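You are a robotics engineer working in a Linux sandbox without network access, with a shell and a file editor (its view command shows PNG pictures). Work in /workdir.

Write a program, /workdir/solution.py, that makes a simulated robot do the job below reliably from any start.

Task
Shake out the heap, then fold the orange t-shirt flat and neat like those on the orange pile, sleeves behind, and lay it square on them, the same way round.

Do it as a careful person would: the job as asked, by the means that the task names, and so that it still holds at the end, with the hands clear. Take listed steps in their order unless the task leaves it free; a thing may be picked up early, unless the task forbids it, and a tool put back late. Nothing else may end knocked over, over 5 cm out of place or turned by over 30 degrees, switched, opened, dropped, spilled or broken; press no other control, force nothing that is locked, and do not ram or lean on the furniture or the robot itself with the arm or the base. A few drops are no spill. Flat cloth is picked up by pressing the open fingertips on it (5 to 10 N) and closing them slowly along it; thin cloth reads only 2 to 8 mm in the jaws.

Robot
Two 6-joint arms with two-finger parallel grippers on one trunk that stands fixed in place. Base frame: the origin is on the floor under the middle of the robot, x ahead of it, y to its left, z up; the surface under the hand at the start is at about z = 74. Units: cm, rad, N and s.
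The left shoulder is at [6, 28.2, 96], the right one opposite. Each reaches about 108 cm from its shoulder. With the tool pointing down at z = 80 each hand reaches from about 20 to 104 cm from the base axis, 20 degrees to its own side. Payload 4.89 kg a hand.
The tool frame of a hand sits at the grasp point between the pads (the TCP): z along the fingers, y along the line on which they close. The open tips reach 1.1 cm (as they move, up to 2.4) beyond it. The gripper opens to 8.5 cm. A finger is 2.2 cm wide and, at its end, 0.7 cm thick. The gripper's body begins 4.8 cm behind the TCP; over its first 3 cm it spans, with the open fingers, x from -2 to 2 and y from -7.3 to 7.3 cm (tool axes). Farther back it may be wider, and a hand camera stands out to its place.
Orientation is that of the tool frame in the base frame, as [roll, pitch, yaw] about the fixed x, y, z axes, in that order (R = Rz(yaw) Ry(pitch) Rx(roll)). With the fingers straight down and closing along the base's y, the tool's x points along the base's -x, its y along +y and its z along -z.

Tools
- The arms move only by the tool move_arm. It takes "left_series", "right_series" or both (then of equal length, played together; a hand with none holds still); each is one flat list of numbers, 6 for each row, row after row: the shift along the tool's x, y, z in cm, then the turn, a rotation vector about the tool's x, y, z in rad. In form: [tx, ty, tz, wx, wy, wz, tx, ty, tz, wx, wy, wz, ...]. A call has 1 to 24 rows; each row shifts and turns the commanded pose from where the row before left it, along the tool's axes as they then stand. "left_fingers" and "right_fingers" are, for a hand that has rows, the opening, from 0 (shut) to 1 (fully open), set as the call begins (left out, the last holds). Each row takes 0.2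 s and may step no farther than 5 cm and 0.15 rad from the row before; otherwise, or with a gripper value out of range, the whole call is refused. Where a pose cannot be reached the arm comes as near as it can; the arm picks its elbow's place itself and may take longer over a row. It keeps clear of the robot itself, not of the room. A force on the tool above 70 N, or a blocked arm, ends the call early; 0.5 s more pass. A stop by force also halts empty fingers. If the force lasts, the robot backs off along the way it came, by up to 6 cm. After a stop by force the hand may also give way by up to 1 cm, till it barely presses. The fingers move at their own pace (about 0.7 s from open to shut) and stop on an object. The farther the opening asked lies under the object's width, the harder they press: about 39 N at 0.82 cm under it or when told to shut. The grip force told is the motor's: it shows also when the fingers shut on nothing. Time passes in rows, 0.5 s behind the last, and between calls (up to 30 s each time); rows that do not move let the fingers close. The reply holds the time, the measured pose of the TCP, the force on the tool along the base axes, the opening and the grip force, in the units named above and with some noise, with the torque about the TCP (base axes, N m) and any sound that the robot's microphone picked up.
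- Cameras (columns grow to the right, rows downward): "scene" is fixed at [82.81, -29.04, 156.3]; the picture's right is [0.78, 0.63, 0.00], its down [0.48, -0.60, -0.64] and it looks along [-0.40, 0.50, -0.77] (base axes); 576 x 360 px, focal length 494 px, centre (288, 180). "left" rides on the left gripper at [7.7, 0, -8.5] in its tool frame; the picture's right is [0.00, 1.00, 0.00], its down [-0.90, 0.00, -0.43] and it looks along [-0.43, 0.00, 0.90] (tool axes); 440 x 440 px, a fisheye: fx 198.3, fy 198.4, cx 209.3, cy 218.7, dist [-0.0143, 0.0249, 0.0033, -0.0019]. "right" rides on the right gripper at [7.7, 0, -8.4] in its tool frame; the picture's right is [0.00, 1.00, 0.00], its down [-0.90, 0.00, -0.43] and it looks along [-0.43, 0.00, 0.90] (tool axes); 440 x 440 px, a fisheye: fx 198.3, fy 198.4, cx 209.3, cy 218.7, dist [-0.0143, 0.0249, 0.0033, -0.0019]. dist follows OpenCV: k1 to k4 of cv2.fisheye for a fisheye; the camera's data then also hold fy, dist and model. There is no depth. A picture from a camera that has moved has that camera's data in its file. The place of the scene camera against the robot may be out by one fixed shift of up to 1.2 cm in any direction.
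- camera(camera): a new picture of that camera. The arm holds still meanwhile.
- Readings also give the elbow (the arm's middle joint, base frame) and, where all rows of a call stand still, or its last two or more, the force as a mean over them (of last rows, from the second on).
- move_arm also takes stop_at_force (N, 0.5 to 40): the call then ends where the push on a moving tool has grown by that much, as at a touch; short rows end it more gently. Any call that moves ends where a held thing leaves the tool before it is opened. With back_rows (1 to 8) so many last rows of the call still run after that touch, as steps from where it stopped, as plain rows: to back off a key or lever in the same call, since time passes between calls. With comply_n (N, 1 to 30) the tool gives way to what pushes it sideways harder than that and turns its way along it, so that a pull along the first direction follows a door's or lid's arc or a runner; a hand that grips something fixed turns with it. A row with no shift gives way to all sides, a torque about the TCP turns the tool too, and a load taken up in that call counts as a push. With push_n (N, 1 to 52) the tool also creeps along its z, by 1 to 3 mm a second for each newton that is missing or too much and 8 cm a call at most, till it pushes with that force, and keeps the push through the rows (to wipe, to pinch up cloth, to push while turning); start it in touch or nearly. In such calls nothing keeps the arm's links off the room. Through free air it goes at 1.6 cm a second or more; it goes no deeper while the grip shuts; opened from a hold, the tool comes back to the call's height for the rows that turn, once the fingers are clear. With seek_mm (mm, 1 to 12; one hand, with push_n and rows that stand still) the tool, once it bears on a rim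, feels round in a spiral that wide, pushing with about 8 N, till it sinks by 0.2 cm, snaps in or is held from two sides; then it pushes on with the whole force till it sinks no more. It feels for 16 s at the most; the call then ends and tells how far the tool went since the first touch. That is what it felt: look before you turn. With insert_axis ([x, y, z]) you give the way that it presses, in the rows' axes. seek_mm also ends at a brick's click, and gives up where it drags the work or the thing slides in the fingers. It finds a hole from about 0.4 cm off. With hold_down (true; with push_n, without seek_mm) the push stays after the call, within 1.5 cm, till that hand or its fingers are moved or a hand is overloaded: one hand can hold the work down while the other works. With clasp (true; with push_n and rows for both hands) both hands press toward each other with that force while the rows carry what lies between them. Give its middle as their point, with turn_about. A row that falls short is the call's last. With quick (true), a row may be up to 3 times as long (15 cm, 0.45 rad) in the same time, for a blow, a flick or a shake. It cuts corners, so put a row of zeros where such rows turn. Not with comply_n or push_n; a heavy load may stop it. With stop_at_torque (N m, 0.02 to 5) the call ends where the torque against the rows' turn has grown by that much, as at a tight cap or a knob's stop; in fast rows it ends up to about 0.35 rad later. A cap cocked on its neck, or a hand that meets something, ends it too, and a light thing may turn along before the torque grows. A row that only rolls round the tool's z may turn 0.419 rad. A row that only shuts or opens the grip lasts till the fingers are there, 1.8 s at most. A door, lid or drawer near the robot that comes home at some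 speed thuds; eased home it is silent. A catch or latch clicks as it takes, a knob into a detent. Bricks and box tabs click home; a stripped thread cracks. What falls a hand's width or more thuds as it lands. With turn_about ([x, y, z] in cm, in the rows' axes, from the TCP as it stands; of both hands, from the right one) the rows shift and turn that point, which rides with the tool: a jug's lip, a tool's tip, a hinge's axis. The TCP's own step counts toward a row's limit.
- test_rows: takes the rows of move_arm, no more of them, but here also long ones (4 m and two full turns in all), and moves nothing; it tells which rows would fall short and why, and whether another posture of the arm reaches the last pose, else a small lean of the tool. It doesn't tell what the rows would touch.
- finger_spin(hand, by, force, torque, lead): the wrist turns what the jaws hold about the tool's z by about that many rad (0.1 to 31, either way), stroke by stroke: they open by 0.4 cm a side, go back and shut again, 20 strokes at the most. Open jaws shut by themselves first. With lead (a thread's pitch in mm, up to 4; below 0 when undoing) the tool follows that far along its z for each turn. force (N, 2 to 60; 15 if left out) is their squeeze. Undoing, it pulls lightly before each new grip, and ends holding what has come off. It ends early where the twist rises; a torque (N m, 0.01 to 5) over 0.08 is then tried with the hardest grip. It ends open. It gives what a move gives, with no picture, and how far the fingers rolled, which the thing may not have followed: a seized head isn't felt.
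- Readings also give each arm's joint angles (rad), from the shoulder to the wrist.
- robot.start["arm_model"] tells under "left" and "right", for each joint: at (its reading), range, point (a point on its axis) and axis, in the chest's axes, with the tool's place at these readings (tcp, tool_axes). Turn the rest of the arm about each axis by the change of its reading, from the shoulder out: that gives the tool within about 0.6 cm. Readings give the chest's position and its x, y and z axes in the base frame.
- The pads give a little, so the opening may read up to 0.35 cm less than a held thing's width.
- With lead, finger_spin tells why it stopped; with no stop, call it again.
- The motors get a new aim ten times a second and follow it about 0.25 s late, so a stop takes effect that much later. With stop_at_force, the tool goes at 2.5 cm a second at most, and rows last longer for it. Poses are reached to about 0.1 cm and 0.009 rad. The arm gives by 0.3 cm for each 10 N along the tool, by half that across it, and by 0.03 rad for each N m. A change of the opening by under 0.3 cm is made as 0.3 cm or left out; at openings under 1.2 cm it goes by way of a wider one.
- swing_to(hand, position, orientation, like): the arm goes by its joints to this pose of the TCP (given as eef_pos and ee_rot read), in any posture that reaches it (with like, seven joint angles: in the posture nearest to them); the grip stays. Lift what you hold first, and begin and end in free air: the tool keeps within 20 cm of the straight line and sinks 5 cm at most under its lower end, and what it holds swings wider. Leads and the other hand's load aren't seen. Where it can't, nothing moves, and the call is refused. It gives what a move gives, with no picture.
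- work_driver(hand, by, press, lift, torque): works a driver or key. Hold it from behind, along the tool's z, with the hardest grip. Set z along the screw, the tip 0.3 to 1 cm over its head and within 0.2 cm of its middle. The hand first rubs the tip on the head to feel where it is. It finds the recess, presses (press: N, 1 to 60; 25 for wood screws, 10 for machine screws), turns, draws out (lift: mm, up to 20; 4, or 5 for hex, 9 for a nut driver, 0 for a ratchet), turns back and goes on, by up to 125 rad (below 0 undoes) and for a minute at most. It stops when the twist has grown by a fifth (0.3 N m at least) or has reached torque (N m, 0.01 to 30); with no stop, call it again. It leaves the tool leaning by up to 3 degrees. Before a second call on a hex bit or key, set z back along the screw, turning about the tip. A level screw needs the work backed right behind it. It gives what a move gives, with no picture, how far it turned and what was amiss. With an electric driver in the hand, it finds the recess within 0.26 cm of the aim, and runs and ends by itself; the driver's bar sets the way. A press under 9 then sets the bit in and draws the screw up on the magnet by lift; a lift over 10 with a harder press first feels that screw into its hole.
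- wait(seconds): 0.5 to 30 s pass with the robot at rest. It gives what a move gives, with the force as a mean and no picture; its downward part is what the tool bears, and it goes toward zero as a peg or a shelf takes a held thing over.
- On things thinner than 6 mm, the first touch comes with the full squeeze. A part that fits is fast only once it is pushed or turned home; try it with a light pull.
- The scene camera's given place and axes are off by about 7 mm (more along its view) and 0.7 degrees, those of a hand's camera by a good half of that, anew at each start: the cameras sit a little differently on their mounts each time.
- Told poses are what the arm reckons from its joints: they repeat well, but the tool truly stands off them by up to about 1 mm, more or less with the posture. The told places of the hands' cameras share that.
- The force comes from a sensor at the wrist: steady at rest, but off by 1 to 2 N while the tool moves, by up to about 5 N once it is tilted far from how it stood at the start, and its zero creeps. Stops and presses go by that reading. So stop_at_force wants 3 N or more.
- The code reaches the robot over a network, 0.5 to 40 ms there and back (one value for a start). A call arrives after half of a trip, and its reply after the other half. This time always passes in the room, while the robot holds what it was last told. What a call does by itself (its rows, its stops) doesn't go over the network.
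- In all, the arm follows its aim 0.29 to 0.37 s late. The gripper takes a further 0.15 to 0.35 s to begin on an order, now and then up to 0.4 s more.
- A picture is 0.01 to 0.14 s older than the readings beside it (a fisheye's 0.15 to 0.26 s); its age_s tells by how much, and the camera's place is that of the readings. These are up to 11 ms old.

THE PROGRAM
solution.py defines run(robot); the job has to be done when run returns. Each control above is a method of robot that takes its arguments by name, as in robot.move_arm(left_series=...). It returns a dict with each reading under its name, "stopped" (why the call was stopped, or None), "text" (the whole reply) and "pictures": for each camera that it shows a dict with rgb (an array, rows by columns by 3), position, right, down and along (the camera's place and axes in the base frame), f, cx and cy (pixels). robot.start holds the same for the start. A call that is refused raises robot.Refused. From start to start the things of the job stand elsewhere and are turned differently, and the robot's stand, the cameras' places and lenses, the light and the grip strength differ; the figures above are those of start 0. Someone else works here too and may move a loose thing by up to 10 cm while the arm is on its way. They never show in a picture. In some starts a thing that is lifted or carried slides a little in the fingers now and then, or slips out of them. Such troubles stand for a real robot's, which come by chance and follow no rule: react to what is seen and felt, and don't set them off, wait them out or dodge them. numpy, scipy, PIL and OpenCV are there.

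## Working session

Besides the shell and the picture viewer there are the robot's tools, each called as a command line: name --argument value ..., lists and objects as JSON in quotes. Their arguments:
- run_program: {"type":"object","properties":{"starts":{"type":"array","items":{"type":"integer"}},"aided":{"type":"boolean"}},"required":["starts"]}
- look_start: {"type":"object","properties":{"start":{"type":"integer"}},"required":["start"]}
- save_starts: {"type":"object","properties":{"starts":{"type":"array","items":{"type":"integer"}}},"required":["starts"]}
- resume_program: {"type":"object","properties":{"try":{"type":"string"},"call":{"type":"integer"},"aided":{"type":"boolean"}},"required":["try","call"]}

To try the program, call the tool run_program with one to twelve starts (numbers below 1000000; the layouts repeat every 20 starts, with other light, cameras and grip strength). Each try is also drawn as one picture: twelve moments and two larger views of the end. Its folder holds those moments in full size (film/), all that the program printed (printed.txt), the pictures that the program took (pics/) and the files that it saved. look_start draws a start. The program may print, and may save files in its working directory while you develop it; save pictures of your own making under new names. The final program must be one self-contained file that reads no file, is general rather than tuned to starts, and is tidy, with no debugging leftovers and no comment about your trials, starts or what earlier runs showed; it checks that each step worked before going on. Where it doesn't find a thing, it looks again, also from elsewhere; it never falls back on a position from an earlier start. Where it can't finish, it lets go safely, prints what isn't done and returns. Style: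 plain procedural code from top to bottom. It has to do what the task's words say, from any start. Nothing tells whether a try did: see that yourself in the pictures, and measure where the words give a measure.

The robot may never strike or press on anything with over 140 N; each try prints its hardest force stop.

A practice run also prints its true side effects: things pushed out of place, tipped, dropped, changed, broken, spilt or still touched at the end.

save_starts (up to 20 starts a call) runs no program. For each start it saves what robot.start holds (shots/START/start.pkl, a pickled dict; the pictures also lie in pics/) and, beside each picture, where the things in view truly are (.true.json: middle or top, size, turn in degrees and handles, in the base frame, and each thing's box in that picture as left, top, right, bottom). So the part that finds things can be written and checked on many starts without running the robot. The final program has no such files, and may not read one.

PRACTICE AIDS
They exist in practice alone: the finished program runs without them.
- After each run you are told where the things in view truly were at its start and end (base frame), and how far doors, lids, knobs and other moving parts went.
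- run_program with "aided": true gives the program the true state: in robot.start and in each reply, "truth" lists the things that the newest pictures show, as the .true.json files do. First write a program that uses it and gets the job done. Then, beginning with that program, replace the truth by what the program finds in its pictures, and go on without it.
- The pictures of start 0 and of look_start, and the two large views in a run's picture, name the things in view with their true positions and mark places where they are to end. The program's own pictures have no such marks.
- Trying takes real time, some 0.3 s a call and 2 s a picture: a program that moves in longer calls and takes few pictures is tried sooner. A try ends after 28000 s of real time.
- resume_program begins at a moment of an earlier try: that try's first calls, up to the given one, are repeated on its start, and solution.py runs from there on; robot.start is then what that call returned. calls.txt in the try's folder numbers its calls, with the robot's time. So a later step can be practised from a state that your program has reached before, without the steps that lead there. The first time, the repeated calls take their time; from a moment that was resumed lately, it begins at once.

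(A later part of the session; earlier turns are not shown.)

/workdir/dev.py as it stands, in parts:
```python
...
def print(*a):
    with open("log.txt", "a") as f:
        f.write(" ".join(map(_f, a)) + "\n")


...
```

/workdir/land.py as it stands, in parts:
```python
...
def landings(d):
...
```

run_program --starts '[72,73,74,75,76,77,78,79,80,81,87,89]' --aided true

```text
start 72: the program ran to its end; ended at 256 s after 147 calls; force stops 0; side effects: none; picture: runs/043_start72/film.png
truly, at the start (base frame, cm): orange t-shirt middle [59.8, 6.5, 77.6], its own corners (two of the hem, then the upper outer ends) [[53.8, 6.3, 74.4], [59.5, 6.9, 74.3], [63.2, -2.8, 74.3], [55.5, 13.6, 74.3]], the middle of its top edge [68.2, 5.1, 74.4], 19% lying open; yellow napkin middle [62.4, 50.8, 76.1], its own corners [[58.3, 56.2, 74.0], [54.5, 44.9, 75.0], [60.0, 43.0, 74.1], [74.3, 61.1, 74.1]], 26% lying open; clamp board middle [63.5, -28.5, 76.9], turned -90.0 degrees
truly, at the end (base frame, cm): orange t-shirt middle [86.6, 48.5, 79.6], its own corners (two of the hem, then the upper outer ends) [[94.6, 51.2, 78.3], [95.2, 46.6, 78.7], [87.0, 53.2, 79.1], [91.5, 44.2, 80.6]], the middle of its top edge [98.3, 49.0, 78.6], 26% lying open; yellow napkin middle [62.4, 50.8, 76.1], its own corners [[58.3, 56.2, 74.0], [54.5, 44.9, 75.0], [60.0, 43.0, 74.1], [74.3, 61.1, 74.1]], 26% lying open; folded orange t-shirt middle [87.9, 48.3, 77.1], turned -86.0 degrees; folded orange t-shirt middle [89.1, 48.9, 75.0], turned -89.0 degrees

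start 73: the program ran to its end; ended at 237 s after 137 calls; force stops 0; side effects: none; picture: runs/043_start73/film.png
truly, at the start (base frame, cm): orange t-shirt middle [54.1, 0.5, 77.6], its own corners (two of the hem, then the upper outer ends) [[60.2, 0.7, 74.4], [54.5, 0.2, 74.3], [50.8, 9.8, 74.3], [58.5, -6.6, 74.3]], the middle of its top edge [45.8, 1.9, 74.2], 19% lying open; clamp board middle [58.5, -33.5, 76.9], turned -90.0 degrees; blue clamp bar middle [74.7, -33.5, 74.7], turned -90.0 degrees; yellow napkin middle [57.4, 45.8, 76.1], its own corners [[53.3, 51.2, 74.0], [49.5, 39.9, 75.0], [55.0, 38.0, 74.1], [69.3, 56.1, 74.1]], 26% lying open; folded orange t-shirt middle [84.5, 46.9, 77.1], turned -82.0 degrees; black knob nut middle [63.0, -52.7, 74.8], turned 90.0 degrees; black knob nut middle [69.5, -52.7, 74.8], turned 90.0 degrees
truly, at the end (base frame, cm): orange t-shirt middle [82.8, 46.4, 79.6], its own corners (two of the hem, then the upper outer ends) [[89.6, 52.2, 78.7], [89.7, 45.2, 78.3], [83.9, 50.6, 79.4], [87.2, 42.6, 80.7]], the middle of its top edge [94.9, 46.3, 78.3], 27% lying open; yellow napkin middle [57.4, 45.8, 76.1], its own corners [[53.3, 51.2, 74.0], [49.5, 39.9, 75.0], [55.0, 38.0, 74.1], [69.3, 56.1, 74.1]], 26% lying open; folded orange t-shirt middle [84.5, 46.9, 77.1], turned -82.0 degrees; folded orange t-shirt middle [85.6, 47.9, 75.0], turned -85.0 degrees; cream bead middle [62.0, 82.0, 74.9], turned 90.0 degrees; cream bead middle [57.0, 82.0, 74.9], turned 90.0 degrees

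start 74: the program ran to its end; ended at 214 s after 124 calls; force stops 0; side effects: none; picture: runs/043_start74/film.png
truly, at the start (base frame, cm): orange t-shirt middle [59.8, -8.5, 77.6], its own corners (two of the hem, then the upper outer ends) [[53.8, -8.7, 74.4], [59.5, -8.1, 74.3], [63.3, -17.8, 74.3], [55.5, -1.4, 74.3]], the middle of its top edge [68.2, -9.9, 74.4], 19% lying open; clamp board middle [63.5, -43.5, 76.9], turned -90.0 degrees; yellow napkin middle [62.4, 35.8, 76.1], its own corners [[58.3, 41.2, 74.0], [54.5, 29.9, 75.0], [60.0, 28.0, 74.1], [74.3, 46.1, 74.1]], 26% lying open; blue clamp bar middle [79.7, -43.5, 74.7], turned -90.0 degrees
truly, at the end (base frame, cm): orange t-shirt middle [87.6, 37.2, 79.7], its own corners (two of the hem, then the upper outer ends) [[96.6, 37.7, 78.3], [95.7, 32.0, 78.8], [87.7, 39.1, 80.1], [90.0, 31.1, 80.4]], the middle of its top edge [99.4, 34.5, 78.5], 26% lying open; yellow napkin middle [62.4, 35.8, 76.1], its own corners [[58.3, 41.2, 74.0], [54.5, 29.9, 75.0], [60.0, 28.0, 74.1], [74.3, 46.1, 74.1]], 26% lying open; folded orange t-shirt middle [89.6, 36.9, 77.1], turned -102.0 degrees; folded orange t-shirt middle [90.5, 36.7, 75.0], turned -105.0 degrees; cream bead middle [67.0, 72.0, 74.9], turned 90.0 degrees; cream bead middle [62.0, 72.0, 74.9], turned 90.0 degrees; cream bead middle [57.0, 72.0, 74.9], turned 90.0 degrees; corner post middle [45.0, 72.6, 80.8], turned -90.0 degrees; cream bead middle [52.0, 72.0, 74.9], turned 90.0 degrees

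start 75: the program ran to its end; ended at 543 s after 308 calls; force stops 0; side effects: none; picture: runs/043_start75/film.png
truly, at the start (base frame, cm): orange t-shirt middle [54.1, 5.5, 77.6], its own corners (two of the hem, then the upper outer ends) [[60.2, 5.7, 74.4], [54.5, 5.2, 74.3], [50.8, 14.8, 74.3], [58.5, -1.6, 74.3]], the middle of its top edge [45.8, 6.9, 74.2], 19% lying open; clamp board middle [58.5, -28.5, 76.9], turned -90.0 degrees; blue clamp bar middle [74.7, -28.5, 74.7], turned -90.0 degrees; yellow napkin middle [57.4, 50.8, 76.1], its own corners [[53.3, 56.2, 74.0], [49.5, 44.9, 75.0], [55.0, 43.0, 74.1], [69.3, 61.1, 74.1]], 26% lying open; shallow wooden tray middle [91.0, -27.5, 76.2], turned -91.0 degrees
truly, at the end (base frame, cm): orange t-shirt middle [81.9, 47.7, 79.7], its own corners (two of the hem, then the upper outer ends) [[89.9, 51.7, 78.5], [87.6, 45.4, 78.3], [81.7, 49.7, 79.9], [87.7, 43.8, 79.8]], the middle of its top edge [94.2, 46.0, 79.2], 27% lying open; yellow napkin middle [57.4, 50.8, 76.1], its own corners [[53.3, 56.2, 74.0], [49.5, 44.8, 75.0], [55.0, 43.0, 74.1], [69.3, 61.1, 74.1]], 26% lying open; folded orange t-shirt middle [83.8, 47.8, 77.1], turned -85.0 degrees; folded orange t-shirt middle [85.0, 48.5, 75.0], turned -88.0 degrees

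start 76: the program ran to its end; ended at 210 s after 124 calls; force stops 0; side effects: none; picture: runs/043_start76/film.png
truly, at the start (base frame, cm): orange t-shirt middle [59.8, 6.5, 77.6], its own corners (two of the hem, then the upper outer ends) [[53.8, 6.3, 74.4], [59.5, 6.8, 74.3], [63.2, -2.8, 74.3], [55.5, 13.6, 74.3]], the middle of its top edge [68.2, 5.1, 74.4], 19% lying open; clamp board middle [63.5, -28.5, 76.9], turned -90.0 degrees; yellow napkin middle [62.4, 50.8, 76.1], its own corners [[58.3, 56.2, 74.0], [54.5, 44.9, 75.0], [60.0, 43.0, 74.1], [74.3, 61.1, 74.1]], 26% lying open; blue clamp bar middle [79.7, -28.5, 74.7], turned -90.0 degrees; round blue block middle [60.0, -48.5, 74.8], turned 90.0 degrees; black knob nut middle [68.0, -47.7, 74.8], turned 90.0 degrees
truly, at the end (base frame, cm): orange t-shirt middle [88.2, 47.5, 79.7], its own corners (two of the hem, then the upper outer ends) [[97.0, 52.8, 78.4], [94.2, 46.2, 78.3], [88.2, 49.4, 79.6], [93.3, 43.3, 80.0]], the middle of its top edge [100.5, 48.2, 78.3], 27% lying open; yellow napkin middle [62.4, 50.8, 76.1], its own corners [[58.3, 56.2, 74.0], [54.5, 44.8, 75.0], [60.0, 43.0, 74.1], [74.3, 61.1, 74.1]], 26% lying open; folded orange t-shirt middle [89.7, 47.7, 77.1], turned -85.0 degrees; folded orange t-shirt middle [90.9, 48.4, 75.0], turned -88.0 degrees; blue clamp bar middle [79.7, -28.5, 74.7], turned -90.0 degrees

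start 77: the program ran to its end; ended at 324 s after 183 calls; force stops 0; side effects: none; picture: runs/043_start77/film.png
truly, at the start (base frame, cm): orange t-shirt middle [54.1, 0.5, 77.6], its own corners (two of the hem, then the upper outer ends) [[60.2, 0.7, 74.4], [54.5, 0.2, 74.3], [50.8, 9.8, 74.3], [58.5, -6.6, 74.3]], the middle of its top edge [45.8, 1.9, 74.2], 19% lying open; yellow napkin middle [57.4, 45.8, 76.1], its own corners [[53.3, 51.2, 74.0], [49.5, 39.9, 75.0], [55.0, 38.0, 74.1], [69.3, 56.1, 74.1]], 26% lying open; folded orange t-shirt middle [85.4, 45.4, 77.1], turned -87.0 degrees; folded orange t-shirt middle [86.5, 46.0, 75.0], turned -90.0 degrees; clamp board middle [58.5, -33.5, 76.9], turned -90.0 degrees; blue clamp bar middle [74.7, -33.5, 74.7], turned -90.0 degrees
truly, at the end (base frame, cm): orange t-shirt middle [83.9, 45.1, 79.7], its own corners (two of the hem, then the upper outer ends) [[90.8, 49.4, 78.4], [91.0, 43.1, 78.3], [84.7, 49.1, 78.9], [87.5, 40.8, 80.5]], the middle of its top edge [96.2, 43.9, 78.3], 25% lying open; yellow napkin middle [57.4, 45.8, 76.1], its own corners [[53.3, 51.2, 74.0], [49.5, 39.9, 75.0], [55.0, 38.0, 74.1], [69.3, 56.1, 74.1]], 26% lying open; folded orange t-shirt middle [85.4, 45.4, 77.1], turned -87.0 degrees; folded orange t-shirt middle [86.5, 46.0, 75.0], turned -90.0 degrees; cream bead middle [62.0, 82.0, 74.9], turned 90.0 degrees

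start 78: the program ran to its end; ended at 647 s after 366 calls; force stops 0; side effects: none; picture: runs/043_start78/film.png
truly, at the start (base frame, cm): orange t-shirt middle [54.1, 5.5, 77.6], its own corners (two of the hem, then the upper outer ends) [[60.2, 5.7, 74.4], [54.5, 5.2, 74.3], [50.8, 14.8, 74.3], [58.5, -1.6, 74.3]], the middle of its top edge [45.8, 6.9, 74.2], 19% lying open; yellow napkin middle [57.4, 50.8, 76.1], its own corners [[53.3, 56.2, 74.0], [49.5, 44.9, 75.0], [55.0, 43.0, 74.1], [69.3, 61.1, 74.1]], 26% lying open; clamp board middle [58.5, -28.5, 76.9], turned -90.0 degrees; folded orange t-shirt middle [82.7, 49.6, 77.1], turned -86.0 degrees; folded orange t-shirt middle [83.9, 50.3, 75.0], turned -89.0 degrees; blue clamp bar middle [74.7, -28.5, 74.7], turned -90.0 degrees; round blue block middle [55.0, -48.5, 74.8], turned 90.0 degrees; black knob nut middle [63.0, -47.7, 74.8], turned 90.0 degrees
truly, at the end (base frame, cm): orange t-shirt middle [79.8, 49.3, 79.6], its own corners (two of the hem, then the upper outer ends) [[88.2, 54.1, 78.4], [87.3, 47.5, 78.3], [78.8, 52.3, 79.4], [83.6, 44.2, 80.2]], the middle of its top edge [91.9, 48.4, 78.3], 26% lying open; yellow napkin middle [57.4, 50.8, 76.1], its own corners [[53.3, 56.2, 74.0], [49.5, 44.8, 75.0], [55.0, 43.0, 74.1], [69.3, 61.1, 74.1]], 26% lying open; folded orange t-shirt middle [82.7, 49.6, 77.1], turned -86.0 degrees; folded orange t-shirt middle [83.9, 50.3, 75.0], turned -89.0 degrees; cream bead middle [62.0, 87.0, 74.9], turned 90.0 degrees

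start 79: the program ran to its end; ended at 225 s after 127 calls; force stops 0; side effects: none; picture: runs/043_start79/film.png
truly, at the start (base frame, cm): orange t-shirt middle [54.8, 1.5, 77.6], its own corners (two of the hem, then the upper outer ends) [[48.8, 1.3, 74.4], [54.5, 1.8, 74.3], [58.2, -7.8, 74.3], [50.5, 8.6, 74.3]], the middle of its top edge [63.2, 0.1, 74.4], 19% lying open; clamp board middle [58.5, -33.5, 76.9], turned -90.0 degrees; blue clamp bar middle [74.7, -33.5, 74.7], turned -90.0 degrees; yellow napkin middle [57.4, 45.8, 76.1], its own corners [[53.3, 51.2, 74.0], [49.5, 39.9, 75.0], [55.0, 38.0, 74.1], [69.3, 56.1, 74.1]], 26% lying open; black knob nut middle [63.0, -52.7, 74.8], turned 90.0 degrees; black knob nut middle [69.5, -52.7, 74.8], turned 90.0 degrees; round blue block middle [55.0, -53.5, 74.8], turned 90.0 degrees; folded orange t-shirt middle [84.4, 46.7, 77.1], turned -84.0 degrees; shallow wooden tray middle [91.6, -35.2, 76.2], turned -90.0 degrees; folded orange t-shirt middle [85.6, 47.5, 75.0], turned -87.0 degrees
truly, at the end (base frame, cm): orange t-shirt middle [82.4, 45.8, 79.6], its own corners (two of the hem, then the upper outer ends) [[92.0, 49.3, 78.5], [91.5, 44.7, 79.1], [82.1, 50.4, 79.0], [86.3, 41.9, 79.9]], the middle of its top edge [92.5, 46.5, 78.3], 25% lying open; yellow napkin middle [57.4, 45.8, 76.1], its own corners [[53.3, 51.2, 74.0], [49.5, 39.9, 75.0], [55.0, 38.0, 74.1], [69.3, 56.1, 74.1]], 26% lying open; folded orange t-shirt middle [84.4, 46.7, 77.1], turned -84.0 degrees; folded orange t-shirt middle [85.6, 47.5, 75.0], turned -87.0 degrees; cream bead middle [62.0, 82.0, 74.9], turned 90.0 degrees; cream bead middle [57.0, 82.0, 74.9], turned 90.0 degrees

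start 80: the program ran to its end; ended at 673 s after 391 calls; force stops 1, the hardest at 70 N; side effects: none; picture: runs/043_start80/film.png
truly, at the start (base frame, cm): orange t-shirt middle [54.8, 1.5, 77.6], its own corners (two of the hem, then the upper outer ends) [[48.8, 1.3, 74.4], [54.5, 1.8, 74.3], [58.2, -7.8, 74.3], [50.5, 8.6, 74.3]], the middle of its top edge [63.2, 0.1, 74.4], 19% lying open; yellow napkin middle [57.4, 45.8, 76.1], its own corners [[53.3, 51.2, 74.0], [49.5, 39.9, 75.0], [55.0, 38.0, 74.1], [69.3, 56.1, 74.1]], 26% lying open; clamp board middle [58.5, -33.5, 76.9], turned -90.0 degrees; folded orange t-shirt middle [85.9, 42.6, 77.1], turned -90.0 degrees; folded orange t-shirt middle [86.9, 42.9, 75.0], turned -93.0 degrees
truly, at the end (base frame, cm): orange t-shirt middle [69.1, 8.0, 75.1], its own corners (two of the hem, then the upper outer ends) [[49.9, 21.6, 74.5], [51.7, -10.2, 74.5], [75.0, -7.1, 74.9], [73.8, 32.1, 75.0]], the middle of its top edge [79.8, 11.2, 74.4], 67% lying open

start 81: the program ran to its end; ended at 201 s after 124 calls; force stops 0; side effects: none; picture: runs/043_start81/film.png
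truly, at the start (base frame, cm): orange t-shirt middle [59.8, -8.5, 77.6], its own corners (two of the hem, then the upper outer ends) [[53.8, -8.7, 74.4], [59.5, -8.2, 74.3], [63.2, -17.8, 74.3], [55.5, -1.4, 74.3]], the middle of its top edge [68.2, -9.9, 74.4], 19% lying open; clamp board middle [63.5, -43.5, 76.9], turned -90.0 degrees; yellow napkin middle [62.4, 35.8, 76.1], its own corners [[58.3, 41.2, 74.0], [54.5, 29.9, 75.0], [60.0, 28.0, 74.1], [74.3, 46.1, 74.1]], 26% lying open; round blue block middle [60.0, -63.5, 74.8], turned 90.0 degrees; blue clamp bar middle [79.7, -43.5, 74.7], turned -90.0 degrees; black knob nut middle [68.0, -62.7, 74.8], turned 90.0 degrees; black knob nut middle [74.5, -62.7, 74.8], turned 90.0 degrees
truly, at the end (base frame, cm): orange t-shirt middle [88.1, 33.7, 79.7], its own corners (two of the hem, then the upper outer ends) [[93.6, 41.9, 78.6], [94.8, 34.5, 78.9], [87.0, 36.8, 78.8], [93.6, 30.5, 80.0]], the middle of its top edge [100.7, 34.4, 78.3], 27% lying open; yellow napkin middle [62.4, 35.8, 76.0], its own corners [[58.3, 41.2, 74.0], [54.5, 29.9, 75.0], [60.0, 28.0, 74.1], [74.3, 46.1, 74.1]], 26% lying open; folded orange t-shirt middle [89.7, 33.7, 77.1], turned -78.0 degrees; folded orange t-shirt middle [90.8, 35.0, 75.0], turned -81.0 degrees

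start 87: the program ran to its end; ended at 236 s after 139 calls; force stops 0; side effects: none; picture: runs/043_start87/film.png
truly, at the start (base frame, cm): orange t-shirt middle [59.1, 0.5, 77.6], its own corners (two of the hem, then the upper outer ends) [[65.2, 0.7, 74.4], [59.5, 0.2, 74.3], [55.8, 9.8, 74.3], [63.5, -6.6, 74.3]], the middle of its top edge [50.8, 1.9, 74.2], 19% lying open; yellow napkin middle [62.4, 45.8, 76.1], its own corners [[58.3, 51.2, 74.0], [54.5, 39.9, 75.0], [60.0, 38.0, 74.1], [74.3, 56.1, 74.1]], 26% lying open; clamp board middle [63.5, -33.5, 76.9], turned -90.0 degrees; blue clamp bar middle [79.7, -33.5, 74.7], turned -90.0 degrees; folded orange t-shirt middle [91.7, 44.3, 77.1], turned -85.0 degrees; folded orange t-shirt middle [92.9, 45.1, 75.0], turned -88.0 degrees; round blue block middle [60.0, -53.5, 74.8], turned 90.0 degrees; black knob nut middle [68.0, -52.7, 74.8], turned 90.0 degrees
truly, at the end (base frame, cm): orange t-shirt middle [88.9, 44.1, 79.7], its own corners (two of the hem, then the upper outer ends) [[96.2, 48.8, 78.3], [96.2, 43.2, 79.0], [89.7, 48.1, 79.4], [93.1, 40.2, 80.9]], the middle of its top edge [100.7, 44.1, 78.3], 26% lying open; yellow napkin middle [62.4, 45.8, 76.1], its own corners [[58.3, 51.2, 74.0], [54.5, 39.9, 75.0], [60.0, 38.0, 74.1], [74.3, 56.1, 74.1]], 26% lying open; folded orange t-shirt middle [91.7, 44.3, 77.1], turned -85.0 degrees; folded orange t-shirt middle [92.9, 45.1, 75.0], turned -88.0 degrees; cream bead middle [67.0, 82.0, 74.9], turned 90.0 degrees; cream bead middle [62.0, 82.0, 74.9], turned 90.0 degrees

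start 89: the program ran to its end; ended at 631 s after 366 calls; force stops 0; side effects: none; picture: runs/043_start89/film.png
truly, at the start (base frame, cm): orange t-shirt middle [64.8, 1.5, 77.6], its own corners (two of the hem, then the upper outer ends) [[58.8, 1.3, 74.4], [64.5, 1.8, 74.3], [68.2, -7.8, 74.3], [60.5, 8.6, 74.3]], the middle of its top edge [73.2, 0.1, 74.4], 19% lying open; yellow napkin middle [67.4, 45.8, 76.1], its own corners [[63.3, 51.2, 74.0], [59.5, 39.9, 75.0], [65.0, 38.0, 74.1], [79.3, 56.1, 74.1]], 26% lying open; clamp board middle [68.5, -33.5, 76.9], turned -90.0 degrees
truly, at the end (base frame, cm): orange t-shirt middle [90.8, 43.7, 79.8], its own corners (two of the hem, then the upper outer ends) [[96.2, 47.8, 78.3], [94.9, 42.2, 78.4], [91.1, 46.8, 79.8], [96.5, 40.7, 79.0]], the middle of its top edge [103.0, 45.4, 78.3], 26% lying open; yellow napkin middle [67.4, 45.8, 76.1], its own corners [[63.3, 51.2, 74.0], [59.5, 39.9, 75.0], [65.0, 38.0, 74.1], [79.3, 56.1, 74.1]], 26% lying open; folded orange t-shirt middle [93.3, 43.9, 77.1], turned -80.0 degrees; folded orange t-shirt middle [94.4, 45.1, 75.0], turned -83.0 degrees; corner post middle [50.0, 82.6, 80.8], turned -90.0 degrees; cream bead middle [67.0, 82.0, 74.9], turned 90.0 degrees
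```

```bash
cd /workdir && python3 land.py runs/043_start* && python3 summ.py runs/043_start* | cut -c1-900; python3 fin.py runs/043_start* >/dev/null; grep -n "NOTE" runs/043_start*/log.txt | grep -v "press_on\|fetch" | cut -c1-400 | head -30
```

```text
043_72#1 pk 21.4 gap 0.84 meas [-0.6  0.1] size [21.63, 18.12] ax -0.6| top 3.3 near 0.7 far 0.1 v 0.9 -0.8 neck 10.4 -0.0 | off [1.72, 0.12] True
043_73#1 pk 21.9 gap 0.84 meas [-0.5 -0.3] size [21.35, 18.32] ax -0.5| top 3.8 near 0.9 far -1.0 v -0.6 -0.9 neck 10.2 -2.0 | off [1.72, -1.07] True
043_74#1 pk 21.4 gap 0.80 meas [-0.7 -0.3] size [21.78, 18.32] ax -1.3| top 3.7 near 0.2 far -0.5 v 1.0 0.1 neck 10.1 -0.3 | off [1.18, 1.27] True
043_75#1 pk 22.2 gap 0.43 meas [-0.9  0.1] size [21.59, 18.32] ax 0.1| top 4.1 near 1.9 far -0.1 v 0.3 -2.0 neck 11.1 -4.5 | off [4.47, -1.34] False
043_75#2 pk 22.2 gap 0.81 meas [-1.   0.2] size [21.45, 18.13] ax -0.4| top 3.8 near -0.5 far -1.0 v 0.8 0.0 neck 10.2 -2.7 | off [2.63, 0.35] True
043_76#1 pk 21.8 gap 0.88 meas [-0.3 -0.1] size [21.84, 18.29] ax -0.4| top 3.6 near 0.7 far 0.6 v 0.3 -0.5 neck 10.8 -0.4 | off [1.97, 0.58] True
043_77#1 pk 21.5 gap 0.92 meas [-0.3 -0.2] size [21.59, 18.18] ax -0.1| top 4.2 near 1.1 far -1.5 v 0.3 -1.1 neck 10.7 -2.1 | off [2.13, -0.33] True
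043_78#1 pk 21.4 gap 0.88 meas [-1.2 -0.2] size [21.6, 18.32] ax 0.0| top 3.9 near -0.9 far -3.9 v 0.5 -0.3 neck 7.2 -1.4 | off [-0.63, -0.07] False
043_78#2 pk 21.2 gap 0.92 meas [-1.3 -0.2] size [21.38, 18.17] ax 0.6| top 3.7 near -0.1 far -1.3 v 0.4 -0.7 neck 9.1 -1.8 | off [0.77, -0.88] True
043_79#1 pk 20.8 gap 0.82 meas [-1.  -0.9] size [21.47, 18.57] ax -0.2| top 3.6 near 0.0 far -1.6 v -0.3 -1.8 neck 8.0 -1.0 | off [0.23, -0.67] True
043_80#1 pk 23.1 gap 0.76 meas [0.3 0.3] size [21.75, 18.0] ax -0.0| top 4.1 near 2.5 far 2.2 v 0.9 -0.2 neck 12.9 -1.4 | off [4.5, 0.25] False
043_81#1 pk 22.1 gap 0.76 meas [-1.  -0.1] size [21.48, 18.3] ax -0.5| top 4.3 near 0.9 far -0.5 v 0.4 -0.6 neck 10.9 -1.6 | off [3.04, -0.28] True
043_87#1 pk 21.7 gap 0.83 meas [-1.2 -0.4] size [21.84, 18.23] ax 0.8| top 4.1 near -1.0 far -0.5 v -0.2 -0.8 neck 8.9 -1.0 | off [1.51, -0.97] True
043_89#1 pk 22.3 gap 0.68 meas [-1.2 -0. ] size [21.86, 18.24] ax -0.8| top 4.0 near -1.1 far -1.5 v 0.5 -1.8 neck 9.8 -0.2 | off [2.65, 0.0] True
043_start72 c (move_pair, stretch) (stopped in row 1 (left hand): the held thing left the tool; the commanded pose is now the measured one)] << (row 1 (left hand): the held thing left the tool>>
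     draw_in c H+ H+ 0.09 n(0.09,-0.14|0.20) 0.09 n(1.24,10.02|0.20) S1  s 24.22 [31.82 34.77] S2 [44.00 18.75] 0.10 PK 21.35 9.16 . . . ON 7.20 [1.72 0.12] [-10.86 -10.00] [12.80 10.00] The shirt lies folded on the pile.
043_start73 c H- c H+ 0.12 n(-0.33,-0.37|0.14) 0.12 n(1.00,10.15|0.21) S1  s 24.59 [31.63 34.79] S2 [19.29 43.28] 0.19 PK 21.93 9.30 . . ON 6.80 [1.72 -1.07] [-11.23 -11.13] [11.77 9.27] The shirt lies folded on the pile.
043_start74 c H+ H+ 0.14 n(-0.32,-0.72|0.16) 0.08 n(1.12,9.57|0.22) S1  s 24.34 [31.52 33.17] S2 [44.00 19.00] 0.13 PK 21.37 9.59 . . . . ON 7.40 [1.18 1.27] [-11.70 -9.67] [12.28 10.43] The shirt lies folded on the pile.
043_start75 c H- c H+ 0.18 n(0.07,-1.62|0.14) 0.12 n(1.34,10.05|0.14) S1  s 24.57 [31.64 34.85] S2 [19.16 43.99] 0.13 PK 22.20 9.26 . . ON!! 7.40 [4.47 -1.34] <<the shirt does not lie square on the pile.>>
     . draw_in fetch c c H- c H+ 0.10 n(0.44,0.50|0.23) 0.19 n(0.86,9.79|0.15) S1  s 25.02 [31.12 34.13] S2 [19.37 43.99] 0.18 PK 22.16 9.31 . . ON 7.20 [2.63 0.35] [-11.72 -10.06] [13.19 10.22] The shirt lies folded on the pile.
043_start76 c H+ H+ 0.14 n(-0.45,-1.03|0.15) 0.15 n(0.22,9.58|0.20) S1  s 24.31 [30.83 33.35] S2 [19.54 43.24] 0.16 PK 21.83 9.45 . . . . ON 5.80 [1.97 0.58] [-11.90 -10.10] [12.29 9.42] The shirt lies folded on the pile.
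043_start77 c H- c c c c H+ H+ 0.18 n(0.32,-0.87|0.11) 0.11 n(0.88,10.08|0.17) S1  s 25.51 [31.43 34.20] S2 [43.50 19.00] 0.25 PK 21.54 9.45 . . ON 7.00 [2.13 -0.33] [-11.28 -9.89] [12.08 9.76] The shirt lies folded on the pile.
043_start78 c H- c H+ 0.13 n(-0.66,-0.70|0.14) 0.19 n(0.96,10.53|0.28) S1  s 24.67 [31.90 33.90] S2 [43.75 19.00] 0.14 PK 21.36 9.41 . . ON!! 7.00 [-0.63 -0.07] <<the shirt does not lie square on the pile.>>
     . draw_in fetch H- c! . draw_in fetch c c c H- c H- c H+ 0.09 n(-0.60,-0.84|0.13) 0.30 n(0.92,10.32|0.18) S1  s 23.58 [31.05 34.56] S2 [43.55 18.98] 0.22 PK 21.19 10.04 . . ON 7.40 [0.77 -0.88] [-11.90 -10.25] [11.14 9.37] The shirt lies folded on the pile.
043_start79 c H+ H+ 0.09 n(1.10,-0.28|0.22) 0.13 n(1.62,9.19|0.25) S1  s 24.70 [32.82 33.69] S2 [44.50 18.25] 0.12 PK 20.76 9.20 . . . ON 6.60 [0.23 -0.67] [-11.52 -10.34] [11.15 9.23] The shirt lies folded on the pile.
043_start80 c H+ H+ 0.15 n(-0.77,-0.33|0.20) 0.06 n(0.89,10.50|0.20) S1  s 25.55 [31.27 34.95] S2 [43.25 19.25] 0.18 PK 23.12 9.35 . . ON!! 6.80 [4.50 0.25] <<the shirt does not lie square on the pile.>>
     . draw_in fetch c <<the left hand holds no cloth.>>
     draw_in c c c NOTE (pinch, outer) (stopped in row 1 (left hand): the force on the tool passed its limit at 70 N (the readings are from after the stop); the commanded pose is now the measured one) << (row 1 (left hand): the force on the tool passed >>
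     draw_in c c H- c H- c H+ 0.12 n(-1.32,-1.51|0.56) c H+ 0.11 n(-1.29,-1.16|0.51) c . draw_in fetch c <<the shirt would not lie flat in time.>>
     Not done: the shirt is not shaken out, folded or laid on the pile.
043_start81 c H+ H+ 0.13 n(0.85,-0.88|0.21) 0.14 n(0.97,10.35|0.28) S1  s 26.24 [31.84 34.04] S2 [43.80 19.51] 0.16 PK 22.11 9.67 . . ON 7.00 [3.04 -0.28] [-11.05 -10.74] [12.54 10.29] The shirt lies folded on the pile.
043_start87 c H- c H+ 0.14 n(-0.91,-1.02|0.13) 0.08 n(0.73,10.05|0.25) S1  s 25.56 [32.60 34.45] S2 [18.75 43.50] 0.13 PK 21.69 9.05 . . ON 6.80 [1.51 -0.97] [-12.41 -10.26] [11.93 9.47] The shirt lies folded on the pile.
043_start89 c H+ H+ 0.11 n(0.75,0.37|0.20) (move_pair, hang_up) (stopped in row 4 (right hand): the held thing left the tool; the commanded pose is now the measured one)] << (row 4 (right hand): the held thing left the tool>>
     (draw_in, outer) (stopped in row 11 (left hand): the held thing left the tool; the commanded pose is now the measured one)] c . draw_in fetch c c H- c! . draw_in fetch c c H- c c c c . draw_in fetch c c c H- c H+ 0.08 n(0.39,-0.51|0.17) 0.11 n(0.38,9.64|0.13) S1  s 24.31 [31.31 33.98] S2 [18.56 42.98] 0.18 PK 22.31 8.90 . . ON 7.20 [2.65 0.00] [-12.12 -10.42] [13.85 9.53] The shirt lies folded on the pile.
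runs/043_start72/log.txt:10:NOTE (move_pair, stretch) (stopped in row 1 (left hand): the held thing left the tool; the commanded pose is now the measured one)
runs/043_start80/log.txt:139:NOTE (pinch, outer) (stopped in row 1 (left hand): the force on the tool passed its limit at 70 N (the readings are from after the stop); the commanded pose is now the measured one)
runs/043_start89/log.txt:32:NOTE (move_pair, hang_up) (stopped in row 4 (right hand): the held thing left the tool; the commanded pose is now the measured one)
runs/043_start89/log.txt:36:NOTE (draw_in, outer) (stopped in row 11 (left hand): the held thing left the tool; the commanded pose is now the measured one)
```

View /workdir/viz/z.png

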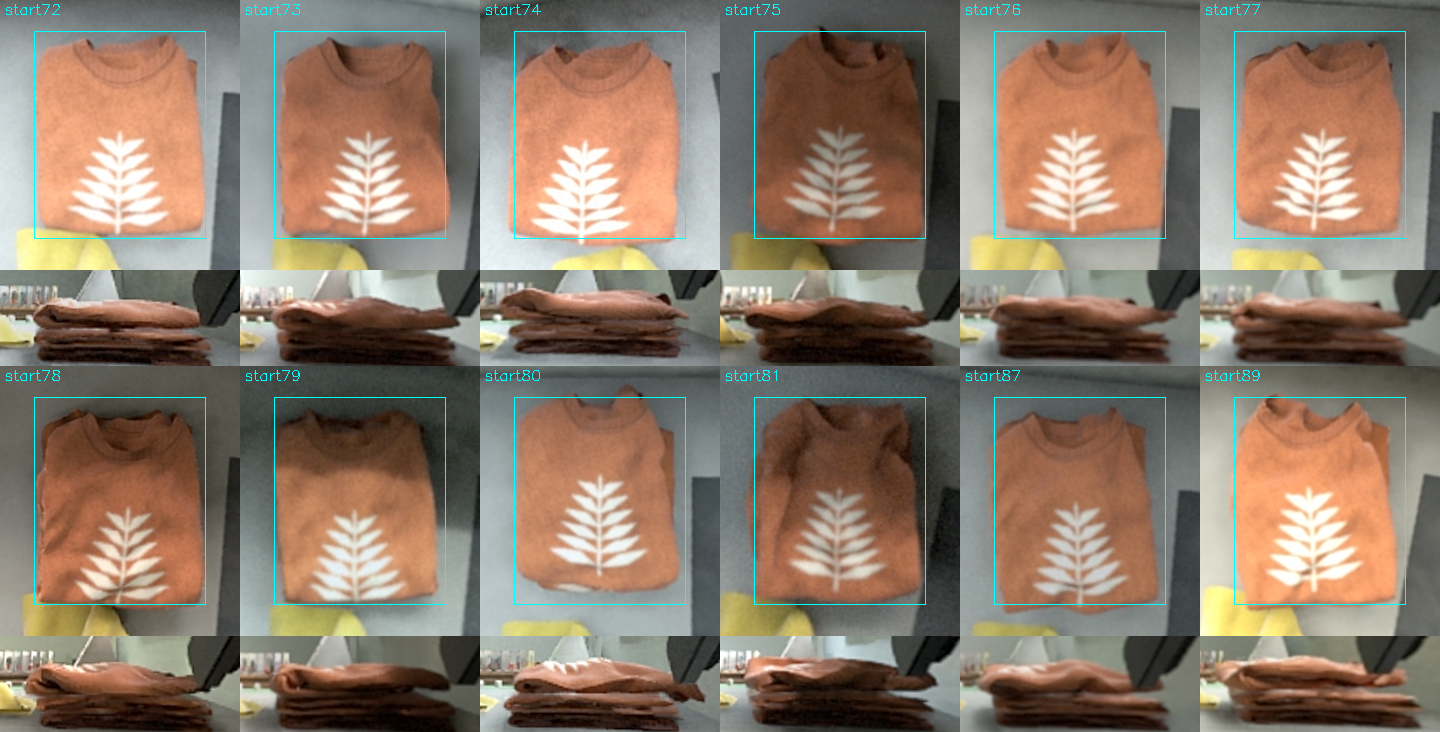

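```bash
cd /workdir && sed -n 118,146p runs/043_start80/log.txt | cut -c1-330; ls runs/043_start80 runs/043_start80/pics | head -120 | tr '\n' ' '; grep -n "70 N\|limit" runs/043_start80/calls.txt | cut -c1-300
```

```text
  hang_up t=303.9 call 182 l [49.08, 27.83, 126.39] F[-0.5, -1.0, -2.7] gap 0.11 r [49.19, -9.89, 126.41] F[1.6, 0.6, -1.7] gap 0.28
       [[45.4, 25.6, 101.3], [49.2, 24.5, 116.1], [48.4, -6.2, 107.7], [51.6, 7.8, 104.9]] neck [49.9, -7.4, 125.0] open 0.18 top 128.10
stretch -> 22.31
  shake t=310.1 call 187 l [49.06, 32.64, 126.35] F[0.3, -3.1, -2.6] gap 0.11 r [49.23, -14.66, 126.4] F[1.5, 2.1, -2.3] gap 0.28
       [[51.4, 25.4, 106.9], [51.6, 27.1, 117.6], [52.3, -3.1, 109.6], [53.1, 10.8, 112.6]] neck [50.5, -11.8, 125.3] open 0.18 top 128.30
shirt_in -> ({}, mask667)
  shirt_in t=320.1 call 194 l [63.56, 22.02, 115.68] F[0.0, 0.4, -0.4] gap 8.51 r [63.62, -4.02, 115.76] F[0.2, 0.2, -0.4] gap 8.51
       [[62.3, 28.4, 74.9], [72.3, 26.7, 74.4], [64.6, -5.1, 74.6], [68.0, 10.2, 74.3]] neck [79.5, -12.3, 74.6] open 0.45 top 78.40
find_hem -> None
choose_grips -> ([56.20 20.08], [65.62 -3.23])
  pinch t=329.8 call 197 l [55.95, 20.94, 76.97] F[1.7, -0.6, 6.5] gap 0.36 r [65.99, -3.88, 76.92] F[1.2, -0.1, 6.0] gap 0.36
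  hang_up t=332.9 call 198 l [49.31, 21.79, 126.29] F[0.4, -1.3, -3.0] gap 0.36 r [48.99, -3.7, 126.26] F[1.5, -0.2, -2.0] gap 0.36
       [[49.8, 22.2, 115.4], [45.3, 19.3, 105.6], [48.9, -3.6, 123.8], [50.8, 16.8, 88.4]] neck [48.0, -4.8, 100.2] open 0.17 top 126.20
stretch -> 22.77
  shake t=342.9 call 207 l [49.24, 32.93, 126.19] F[-0.1, -2.5, -2.7] gap 0.36 r [48.99, -14.9, 126.29] F[1.2, 1.9, -2.1] gap 0.36
       [[49.9, 29.0, 115.9], [45.6, 17.1, 110.9], [48.9, -14.7, 123.8], [52.2, 18.0, 92.4]] neck [50.9, -6.3, 102.0] open 0.19 top 126.20
shirt_in -> ({}, mask983)
  shirt_in t=353.2 call 214 l [63.72, 21.82, 115.54] F[-0.4, 0.4, -0.2] gap 8.48 r [63.46, -3.84, 115.67] F[0.3, -0.3, -0.1] gap 8.48
       [[69.6, 29.4, 74.4], [64.6, 17.6, 77.5], [76.2, -11.3, 76.3], [48.7, 17.5, 74.3]] neck [58.7, -6.3, 75.4] open 0.65 top 77.90
find_hem -> None
choose_grips -> ([49.72 18.32], [56.62 -2.70])
NOTE (pinch, outer) (stopped in row 1 (left hand): the force on the tool passed its limit at 70 N (the readings are from after the stop); the commanded pose is now the measured one)
  note t=358.6 call 217 l [49.26, 19.02, 76.84] F[-0.1, 0.2, -0.3] gap 0.31 r [56.89, -3.35, 76.87] F[0.5, -0.3, 0.7] gap 0.25
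       [[69.5, 29.3, 74.4], [64.2, 17.8, 77.5], [74.7, -12.0, 76.1], [49.3, 17.9, 74.3]] neck [58.1, -6.5, 75.5] open 0.65 top 77.90
Setback: a move ended early (stopped in row 1 (left hand): the force on the tool passed its limit at 70 N (the readings are from after the stop); the commanded pose is now the measured one).
  draw_in t=375.1 call 225 l [50.04, 50.99, 114.0] F[0.0, 0.2, -0.5] gap 4.20 r [71.92, 3.09, 93.51] F[0.3, -0.1, -0.3] gap 4.23
       [[37.8, 9.5, 74.2], [36.4, 0.1, 74.3], [54.4, 15.5, 74.5], [67.0, 3.9, 74.3]] neck [72.8, 7.3, 74.5] open 0.40 top 79.60
top_height -> 2.60
shirt_in -> ({}, mask594)
runs/043_start80: calls.txt film film.png log.txt pics printed.txt solution.py  runs/043_start80/pics: 000_left.json 000_left.png 000_right.json 000_right.png 000_scene.json 000_scene.png 003_left.json 003_left.png 004_right.json 004_right.png 006_left.json 006_left.png 031_left.json 031_left.png 032_right.json 032_right.png 050_left.json 050_left.png 051_right.json 051_right.png 069_left.json 069_left.png 070_right.json 070_right.png 082_left.json 082_left.png 083_right.json 083_right.png 096_left.json 096_left.png 097_right.json 097_right.png 100_left.json 100_left.png 104_left.json 104_left.png 138_left.json 138_left.png 141_left.json 141_left.png 145_left.json 145_left.png 150_right.json 150_right.png 152_scene.json 152_scene.png 162_left.json 162_left.png 165_left.json 165_left.png 178_left.json 178_left.png 179_right.json 179_right.png 181_left.json 181_left.png 201_left.json 201_left.png 204_left.json 204_left.png 208_left.json 208_left.png 209_right.json 209_right.png 211_left.json 211_left.png 227_left.json 227_left.png 228_right.json 228_right.png 249_left.json 249_left.png 250_right.json 250_right.png 268_left.json 268_left.png 271_left.json 271_left.png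 275_left.json 275_left.png 276_right.json 276_right.png 278_left.json 278_left.png 294_left.json 294_left.png 295_right.json 295_right.png 311_left.json 311_left.png 312_right.json 312_right.png 327_left.json 327_left.png 328_right.json 328_right.png 342_left.json 342_left.png 343_right.json 343_right.png 357_left.json 357_left.png 358_right.json 358_right.png 373_left.json 373_left.png 374_right.json 374_right.png 389_left.json 389_left.png 
```

```bash
cd /workdir && sed -n 228,236p runs/043_start80/calls.txt | cut -c1-600; grep -h "pinch t=" runs/04[23]_start*/log.txt runs/03[78]_start*/log.txt | python3 -c "
import sys,re,numpy as np
F=[];Z=[];G=[]
for l in sys.stdin:
    for m in re.finditer(r'\[(\S+), (\S+), (\S+)\] F\[(\S+), (\S+), (\S+)\] gap (\S+)',l):
        v=[float(x) for x in m.groups()]; F.append(v[5]); Z.append(v[2]); G.append(v[6])
F=np.array(F);print(len(F),np.percentile(F,[0,1,5,25,50,75,95,99,100])); print(np.percentile(Z,[0,1,5,25,50,75,95,99,100]))
"; grep -c "" runs/043_start80/calls.txt; sed -n 1,10p runs/043_start72/log.txt | cut -c1-250
```

```text
228 378.4 s move_arm
229 380.0 s move_arm
230 381.0 s move_arm
231 381.0 s camera
232 383.1 s move_arm
233 384.0 s move_arm
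234 384.0 s camera
235 385.7 s move_arm
236 387.6 s move_arm
744 [ 1.4    4.243  4.9    5.6    6.1    6.7    7.7    8.3   12.3  ]
[76.51   76.5586 76.68   76.82   76.89   76.97   77.11   77.19   77.54  ]
391
find_work_place -> [57.00 13.00]
shirt_in -> ({}, mask286)
  shirt_in t=3.6 call 6 l [64.54, 20.94, 118.03] F[-0.2, -0.5, -0.4] gap 8.52 r [64.47, -15.03, 117.96] F[0.1, 0.3, 0.0] gap 8.52
       [[53.8, 6.3, 74.4], [59.5, 6.9, 74.3], [63.2, -2.8, 74.3], [55.5, 13.6, 74.3]] neck [68.2, 5.1, 74.4] open 0.19 top 86.40
find_hem -> None
choose_grips -> ([52.04 12.39], [67.18 -0.00])
  pinch t=13.6 call 9 l [51.55, 12.82, 76.92] F[-0.3, -0.6, 6.2] gap 0.56 r [67.7, -0.43, 76.89] F[-0.6, -1.1, 6.1] gap 0.28
  hang_up t=16.9 call 10 l [51.12, 23.14, 126.2] F[0.2, -1.8, -2.1] gap 0.48 r [50.93, 2.75, 126.35] F[2.7, -0.4, -1.1] gap 0.28
       [[52.1, 25.4, 101.0], [56.4, 8.8, 99.5], [48.0, 1.4, 121.3], [50.3, 21.3, 120.3]] neck [55.8, 12.6, 105.3] open 0.16 top 126.40
NOTE (move_pair, stretch) (stopped in row 1 (left hand): the held thing left the tool; the commanded pose is now the measured one)
```

```bash
cd /workdir && grep -h TRUTH runs/043_start77/log.txt | cut -c1-900; for d in runs/043_start*; do echo -n "$d "; grep -h "TRUTH.*'name': 'orange t-shirt'" $d/log.txt | tail -1 | python3 -c "
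import sys
t=eval(sys.stdin.read()[6:]); print({k:t[k] for k in t if k in ('size','yaw','top_z','lies_open')})"; done
```

```text
TRUTH {'name': 'orange t-shirt', 'centre': [83.9, 45.1, 79.7], 'corners': [[75.2, 53.2, 79.1], [75.5, 35.7, 79.2], [95.7, 38.4, 79.4], [92.1, 53.4, 79.9]], 'top_z': 82.4, 'own_corners': [[90.8, 49.4, 78.4], [91.0, 43.1, 78.3], [84.7, 49.1, 78.9], [87.5, 40.8, 80.5]], 'lies_open': 0.25, 'neck': [96.2, 43.9, 78.3]}
TRUTH {'name': 'folded orange t-shirt', 'centre': [85.4, 45.4, 77.1], 'size': [18.9, 22.9, 2.1], 'yaw': -87.0, 'tilt': 0, 'foot_top_z': [76.1, 78.2]}
TRUTH {'name': 'folded orange t-shirt', 'centre': [86.5, 46.0, 75.0], 'size': [18.9, 22.9, 2.1], 'yaw': -90.0, 'tilt': 0, 'foot_top_z': [73.8, 76.2]}
runs/043_start72 {'top_z': 81.5, 'lies_open': 0.26}
runs/043_start73 {'top_z': 82.0, 'lies_open': 0.27}
runs/043_start74 {'top_z': 81.9, 'lies_open': 0.26}
runs/043_start75 {'top_z': 82.0, 'lies_open': 0.27}
runs/043_start76 {'top_z': 81.8, 'lies_open': 0.27}
runs/043_start77 {'top_z': 82.4, 'lies_open': 0.25}
runs/043_start78 {'top_z': 81.9, 'lies_open': 0.26}
runs/043_start79 {'top_z': 81.8, 'lies_open': 0.25}
runs/043_start80 {'top_z': 82.3, 'lies_open': 0.28}
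runs/043_start81 {'top_z': 82.5, 'lies_open': 0.27}
runs/043_start87 {'top_z': 82.3, 'lies_open': 0.26}
runs/043_start89 {'top_z': 82.2, 'lies_open': 0.26}
```

```bash
cd /workdir && cat > t21.py <<'E'
import sys,glob,re,numpy as np
from land import landings
rows=[]
for d in sorted(glob.glob('runs/04[2-9]_start*')+glob.glob('runs/05*_start*')):
    try: log=open(d+'/log.txt').read()
    except: continue
    if 'PITCH\': (18' in log: continue
    for L in landings(d):
        k=L['k']; o=np.argsort(k[:,0]); near=k[o[:2]]; far=k[o[2:]]
        near=near[np.argsort(near[:,1])]; far=far[np.argsort(far[:,1])]
        R=np.linalg.norm(L['c']-(6,41.5))
        oc=(np.array(L['s']['own_corners'])[:,:2]-L['c'])@L['A'].T
        print('%-7s#%d R %.1f pk %.1f gap %.2f top %.1f open %.2f| near %5.1f %5.1f w %.1f | far %5.1f %5.1f w %.1f (%5.1f %5.1f) neck %.1f| hem %4.1f %4.1f | off %s meas %.1f'%(d[5:8]+'_'+d.split('start')[-1],L['i'],R,L['pk'],L['gap'],L['s']['top_z']-78.2,L['s']['lies_open'],near[0,0]+11.45,near[1,0]+11.45,near[1,1]-near[0,1],far[0,0]-11.45,far[1,0]-11.45,far[1,1]-far[0,1],far[0,1],far[1,1],L['n'][0],oc[0,0]-L['n'][0],oc[1,0]-L['n'][0],L['off'],L['meas'][0]))
E
python3 t21.py; python3 res2.py runs/043_start{72,73,74,75,76,77,78,79,80,81,87,89} 2>&1 | tail -3
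```

```text
042_0  #1 R 79.9 pk 21.9 gap 0.85 top 3.9 open 0.27| near   1.3   0.9 w 17.4 | far  -1.8  -1.7 w 13.9 ( -6.4   7.5) neck 10.4| hem -1.9 -5.4 | off [2.0, 0.5] meas -0.5
042_1  #1 R 84.1 pk 21.4 gap 0.77 top 3.6 open 0.27| near   1.0   0.2 w 18.8 | far   0.2  -6.7 w 14.5 ( -4.6   9.8) neck 10.1| hem -5.5 -4.3 | off [1.16, 0.35] meas -1.4
042_2  #1 R 79.8 pk 21.7 gap 0.83 top 3.9 open 0.27| near   2.1   2.4 w 18.6 | far   1.0  -1.5 w 12.9 ( -6.6   6.3) neck 11.2| hem -2.2 -5.6 | off [2.49, -0.59] meas -0.5
042_6  #1 R 79.3 pk 21.6 gap 0.79 top 3.8 open 0.27| near   1.2   1.0 w 18.5 | far  -0.7  -1.9 w 14.5 ( -5.1   9.4) neck 10.5| hem -3.5 -4.8 | off [2.0, 1.0] meas -0.5
042_8  #1 R 78.3 pk 21.0 gap 0.87 top 3.7 open 0.27| near  -0.2   0.5 w 18.3 | far  -3.6  -4.2 w 16.5 ( -7.7   8.8) neck 9.2| hem -2.6 -4.2 | off [0.38, 0.81] meas -0.8
042_9  #1 R 87.3 pk 21.1 gap 0.91 top 4.0 open 0.27| near  -0.2   0.9 w 18.4 | far  -0.0  -2.9 w 13.1 ( -4.9   8.2) neck 9.9| hem -5.9 -4.6 | off [1.93, 1.4] meas -0.4
043_72 #1 R 82.2 pk 21.4 gap 0.84 top 3.3 open 0.26| near   0.7   1.2 w 16.9 | far   0.1  -1.6 w 14.3 ( -5.6   8.6) neck 10.4| hem -3.5 -3.3 | off [1.72, 0.12] meas -0.6
043_73 #1 R 78.7 pk 21.9 gap 0.84 top 3.8 open 0.27| near   0.9   1.1 w 18.5 | far  -1.0  -3.4 w 15.3 ( -7.6   7.7) neck 10.2| hem -4.4 -5.3 | off [1.72, -1.07] meas -0.5
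043_74 #1 R 83.7 pk 21.4 gap 0.80 top 3.7 open 0.26| near   0.2   0.8 w 17.9 | far  -0.5  -4.5 w 14.1 ( -5.7   8.4) neck 10.1| hem -3.4 -3.1 | off [1.18, 1.27] meas -0.7
043_75 #1 R 78.1 pk 22.2 gap 0.43 top 4.1 open 0.26| near   1.9   3.0 w 16.6 | far  -0.6  -0.1 w 12.8 ( -6.9   5.9) neck 11.1| hem -8.2 -4.2 | off [4.47, -1.34] meas -0.9
043_75 #2 R 78.1 pk 22.2 gap 0.81 top 3.8 open 0.27| near  -0.5   1.5 w 18.2 | far  -1.8  -1.0 w 12.1 ( -6.6   5.5) neck 10.2| hem -3.8 -6.6 | off [2.63, 0.35] meas -1.0
043_76 #1 R 83.9 pk 21.8 gap 0.88 top 3.6 open 0.27| near   0.7   1.0 w 17.5 | far   0.6  -4.3 w 14.1 ( -5.2   8.9) neck 10.8| hem -3.1 -6.5 | off [1.97, 0.58] meas -0.3
043_77 #1 R 79.5 pk 21.5 gap 0.92 top 4.2 open 0.25| near   1.1   1.7 w 17.5 | far  -1.5  -4.3 w 15.2 ( -7.5   7.6) neck 10.7| hem -5.1 -5.2 | off [2.13, -0.33] meas -0.3
043_78 #1 R 77.1 pk 21.4 gap 0.88 top 3.9 open 0.25| near  -0.9  -0.5 w 18.1 | far  -3.9  -5.5 w 16.5 ( -7.7   8.7) neck 7.2| hem -4.5 -2.7 | off [-0.63, -0.07] meas -1.2
043_78 #2 R 77.1 pk 21.2 gap 0.92 top 3.7 open 0.26| near  -0.1   0.4 w 17.8 | far  -1.3  -4.1 w 13.9 ( -6.5   7.4) neck 9.1| hem -3.3 -4.7 | off [0.77, -0.88] meas -1.3
043_79 #1 R 78.6 pk 20.8 gap 0.82 top 3.6 open 0.25| near   1.0   0.0 w 17.0 | far  -1.6  -3.4 w 14.0 ( -6.4   7.6) neck 8.0| hem -0.2 -1.2 | off [0.23, -0.67] meas -1.0
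043_80 #1 R 79.9 pk 23.1 gap 0.76 top 4.1 open 0.28| near   2.5   2.8 w 17.5 | far   2.2  -0.4 w 14.2 ( -4.9   9.3) neck 12.9| hem -5.4 -6.4 | off [4.5, 0.25] meas 0.3
043_81 #1 R 84.1 pk 22.1 gap 0.76 top 4.3 open 0.27| near   0.9   1.0 w 17.9 | far  -0.5  -2.4 w 14.3 ( -7.0   7.3) neck 10.9| hem -5.4 -5.8 | off [3.04, -0.28] meas -1.0
043_87 #1 R 85.7 pk 21.7 gap 0.83 top 4.1 open 0.26| near   0.1  -1.0 w 17.3 | far  -0.5  -5.1 w 13.2 ( -4.6   8.7) neck 8.9| hem -4.1 -4.6 | off [1.51, -0.97] meas -1.2
043_89 #1 R 87.3 pk 22.3 gap 0.68 top 4.0 open 0.26| near   0.3  -1.1 w 16.6 | far  -1.5  -2.7 w 12.7 ( -5.3   7.4) neck 9.8| hem -6.3 -8.5 | off [2.65, 0.0] meas -1.2
```

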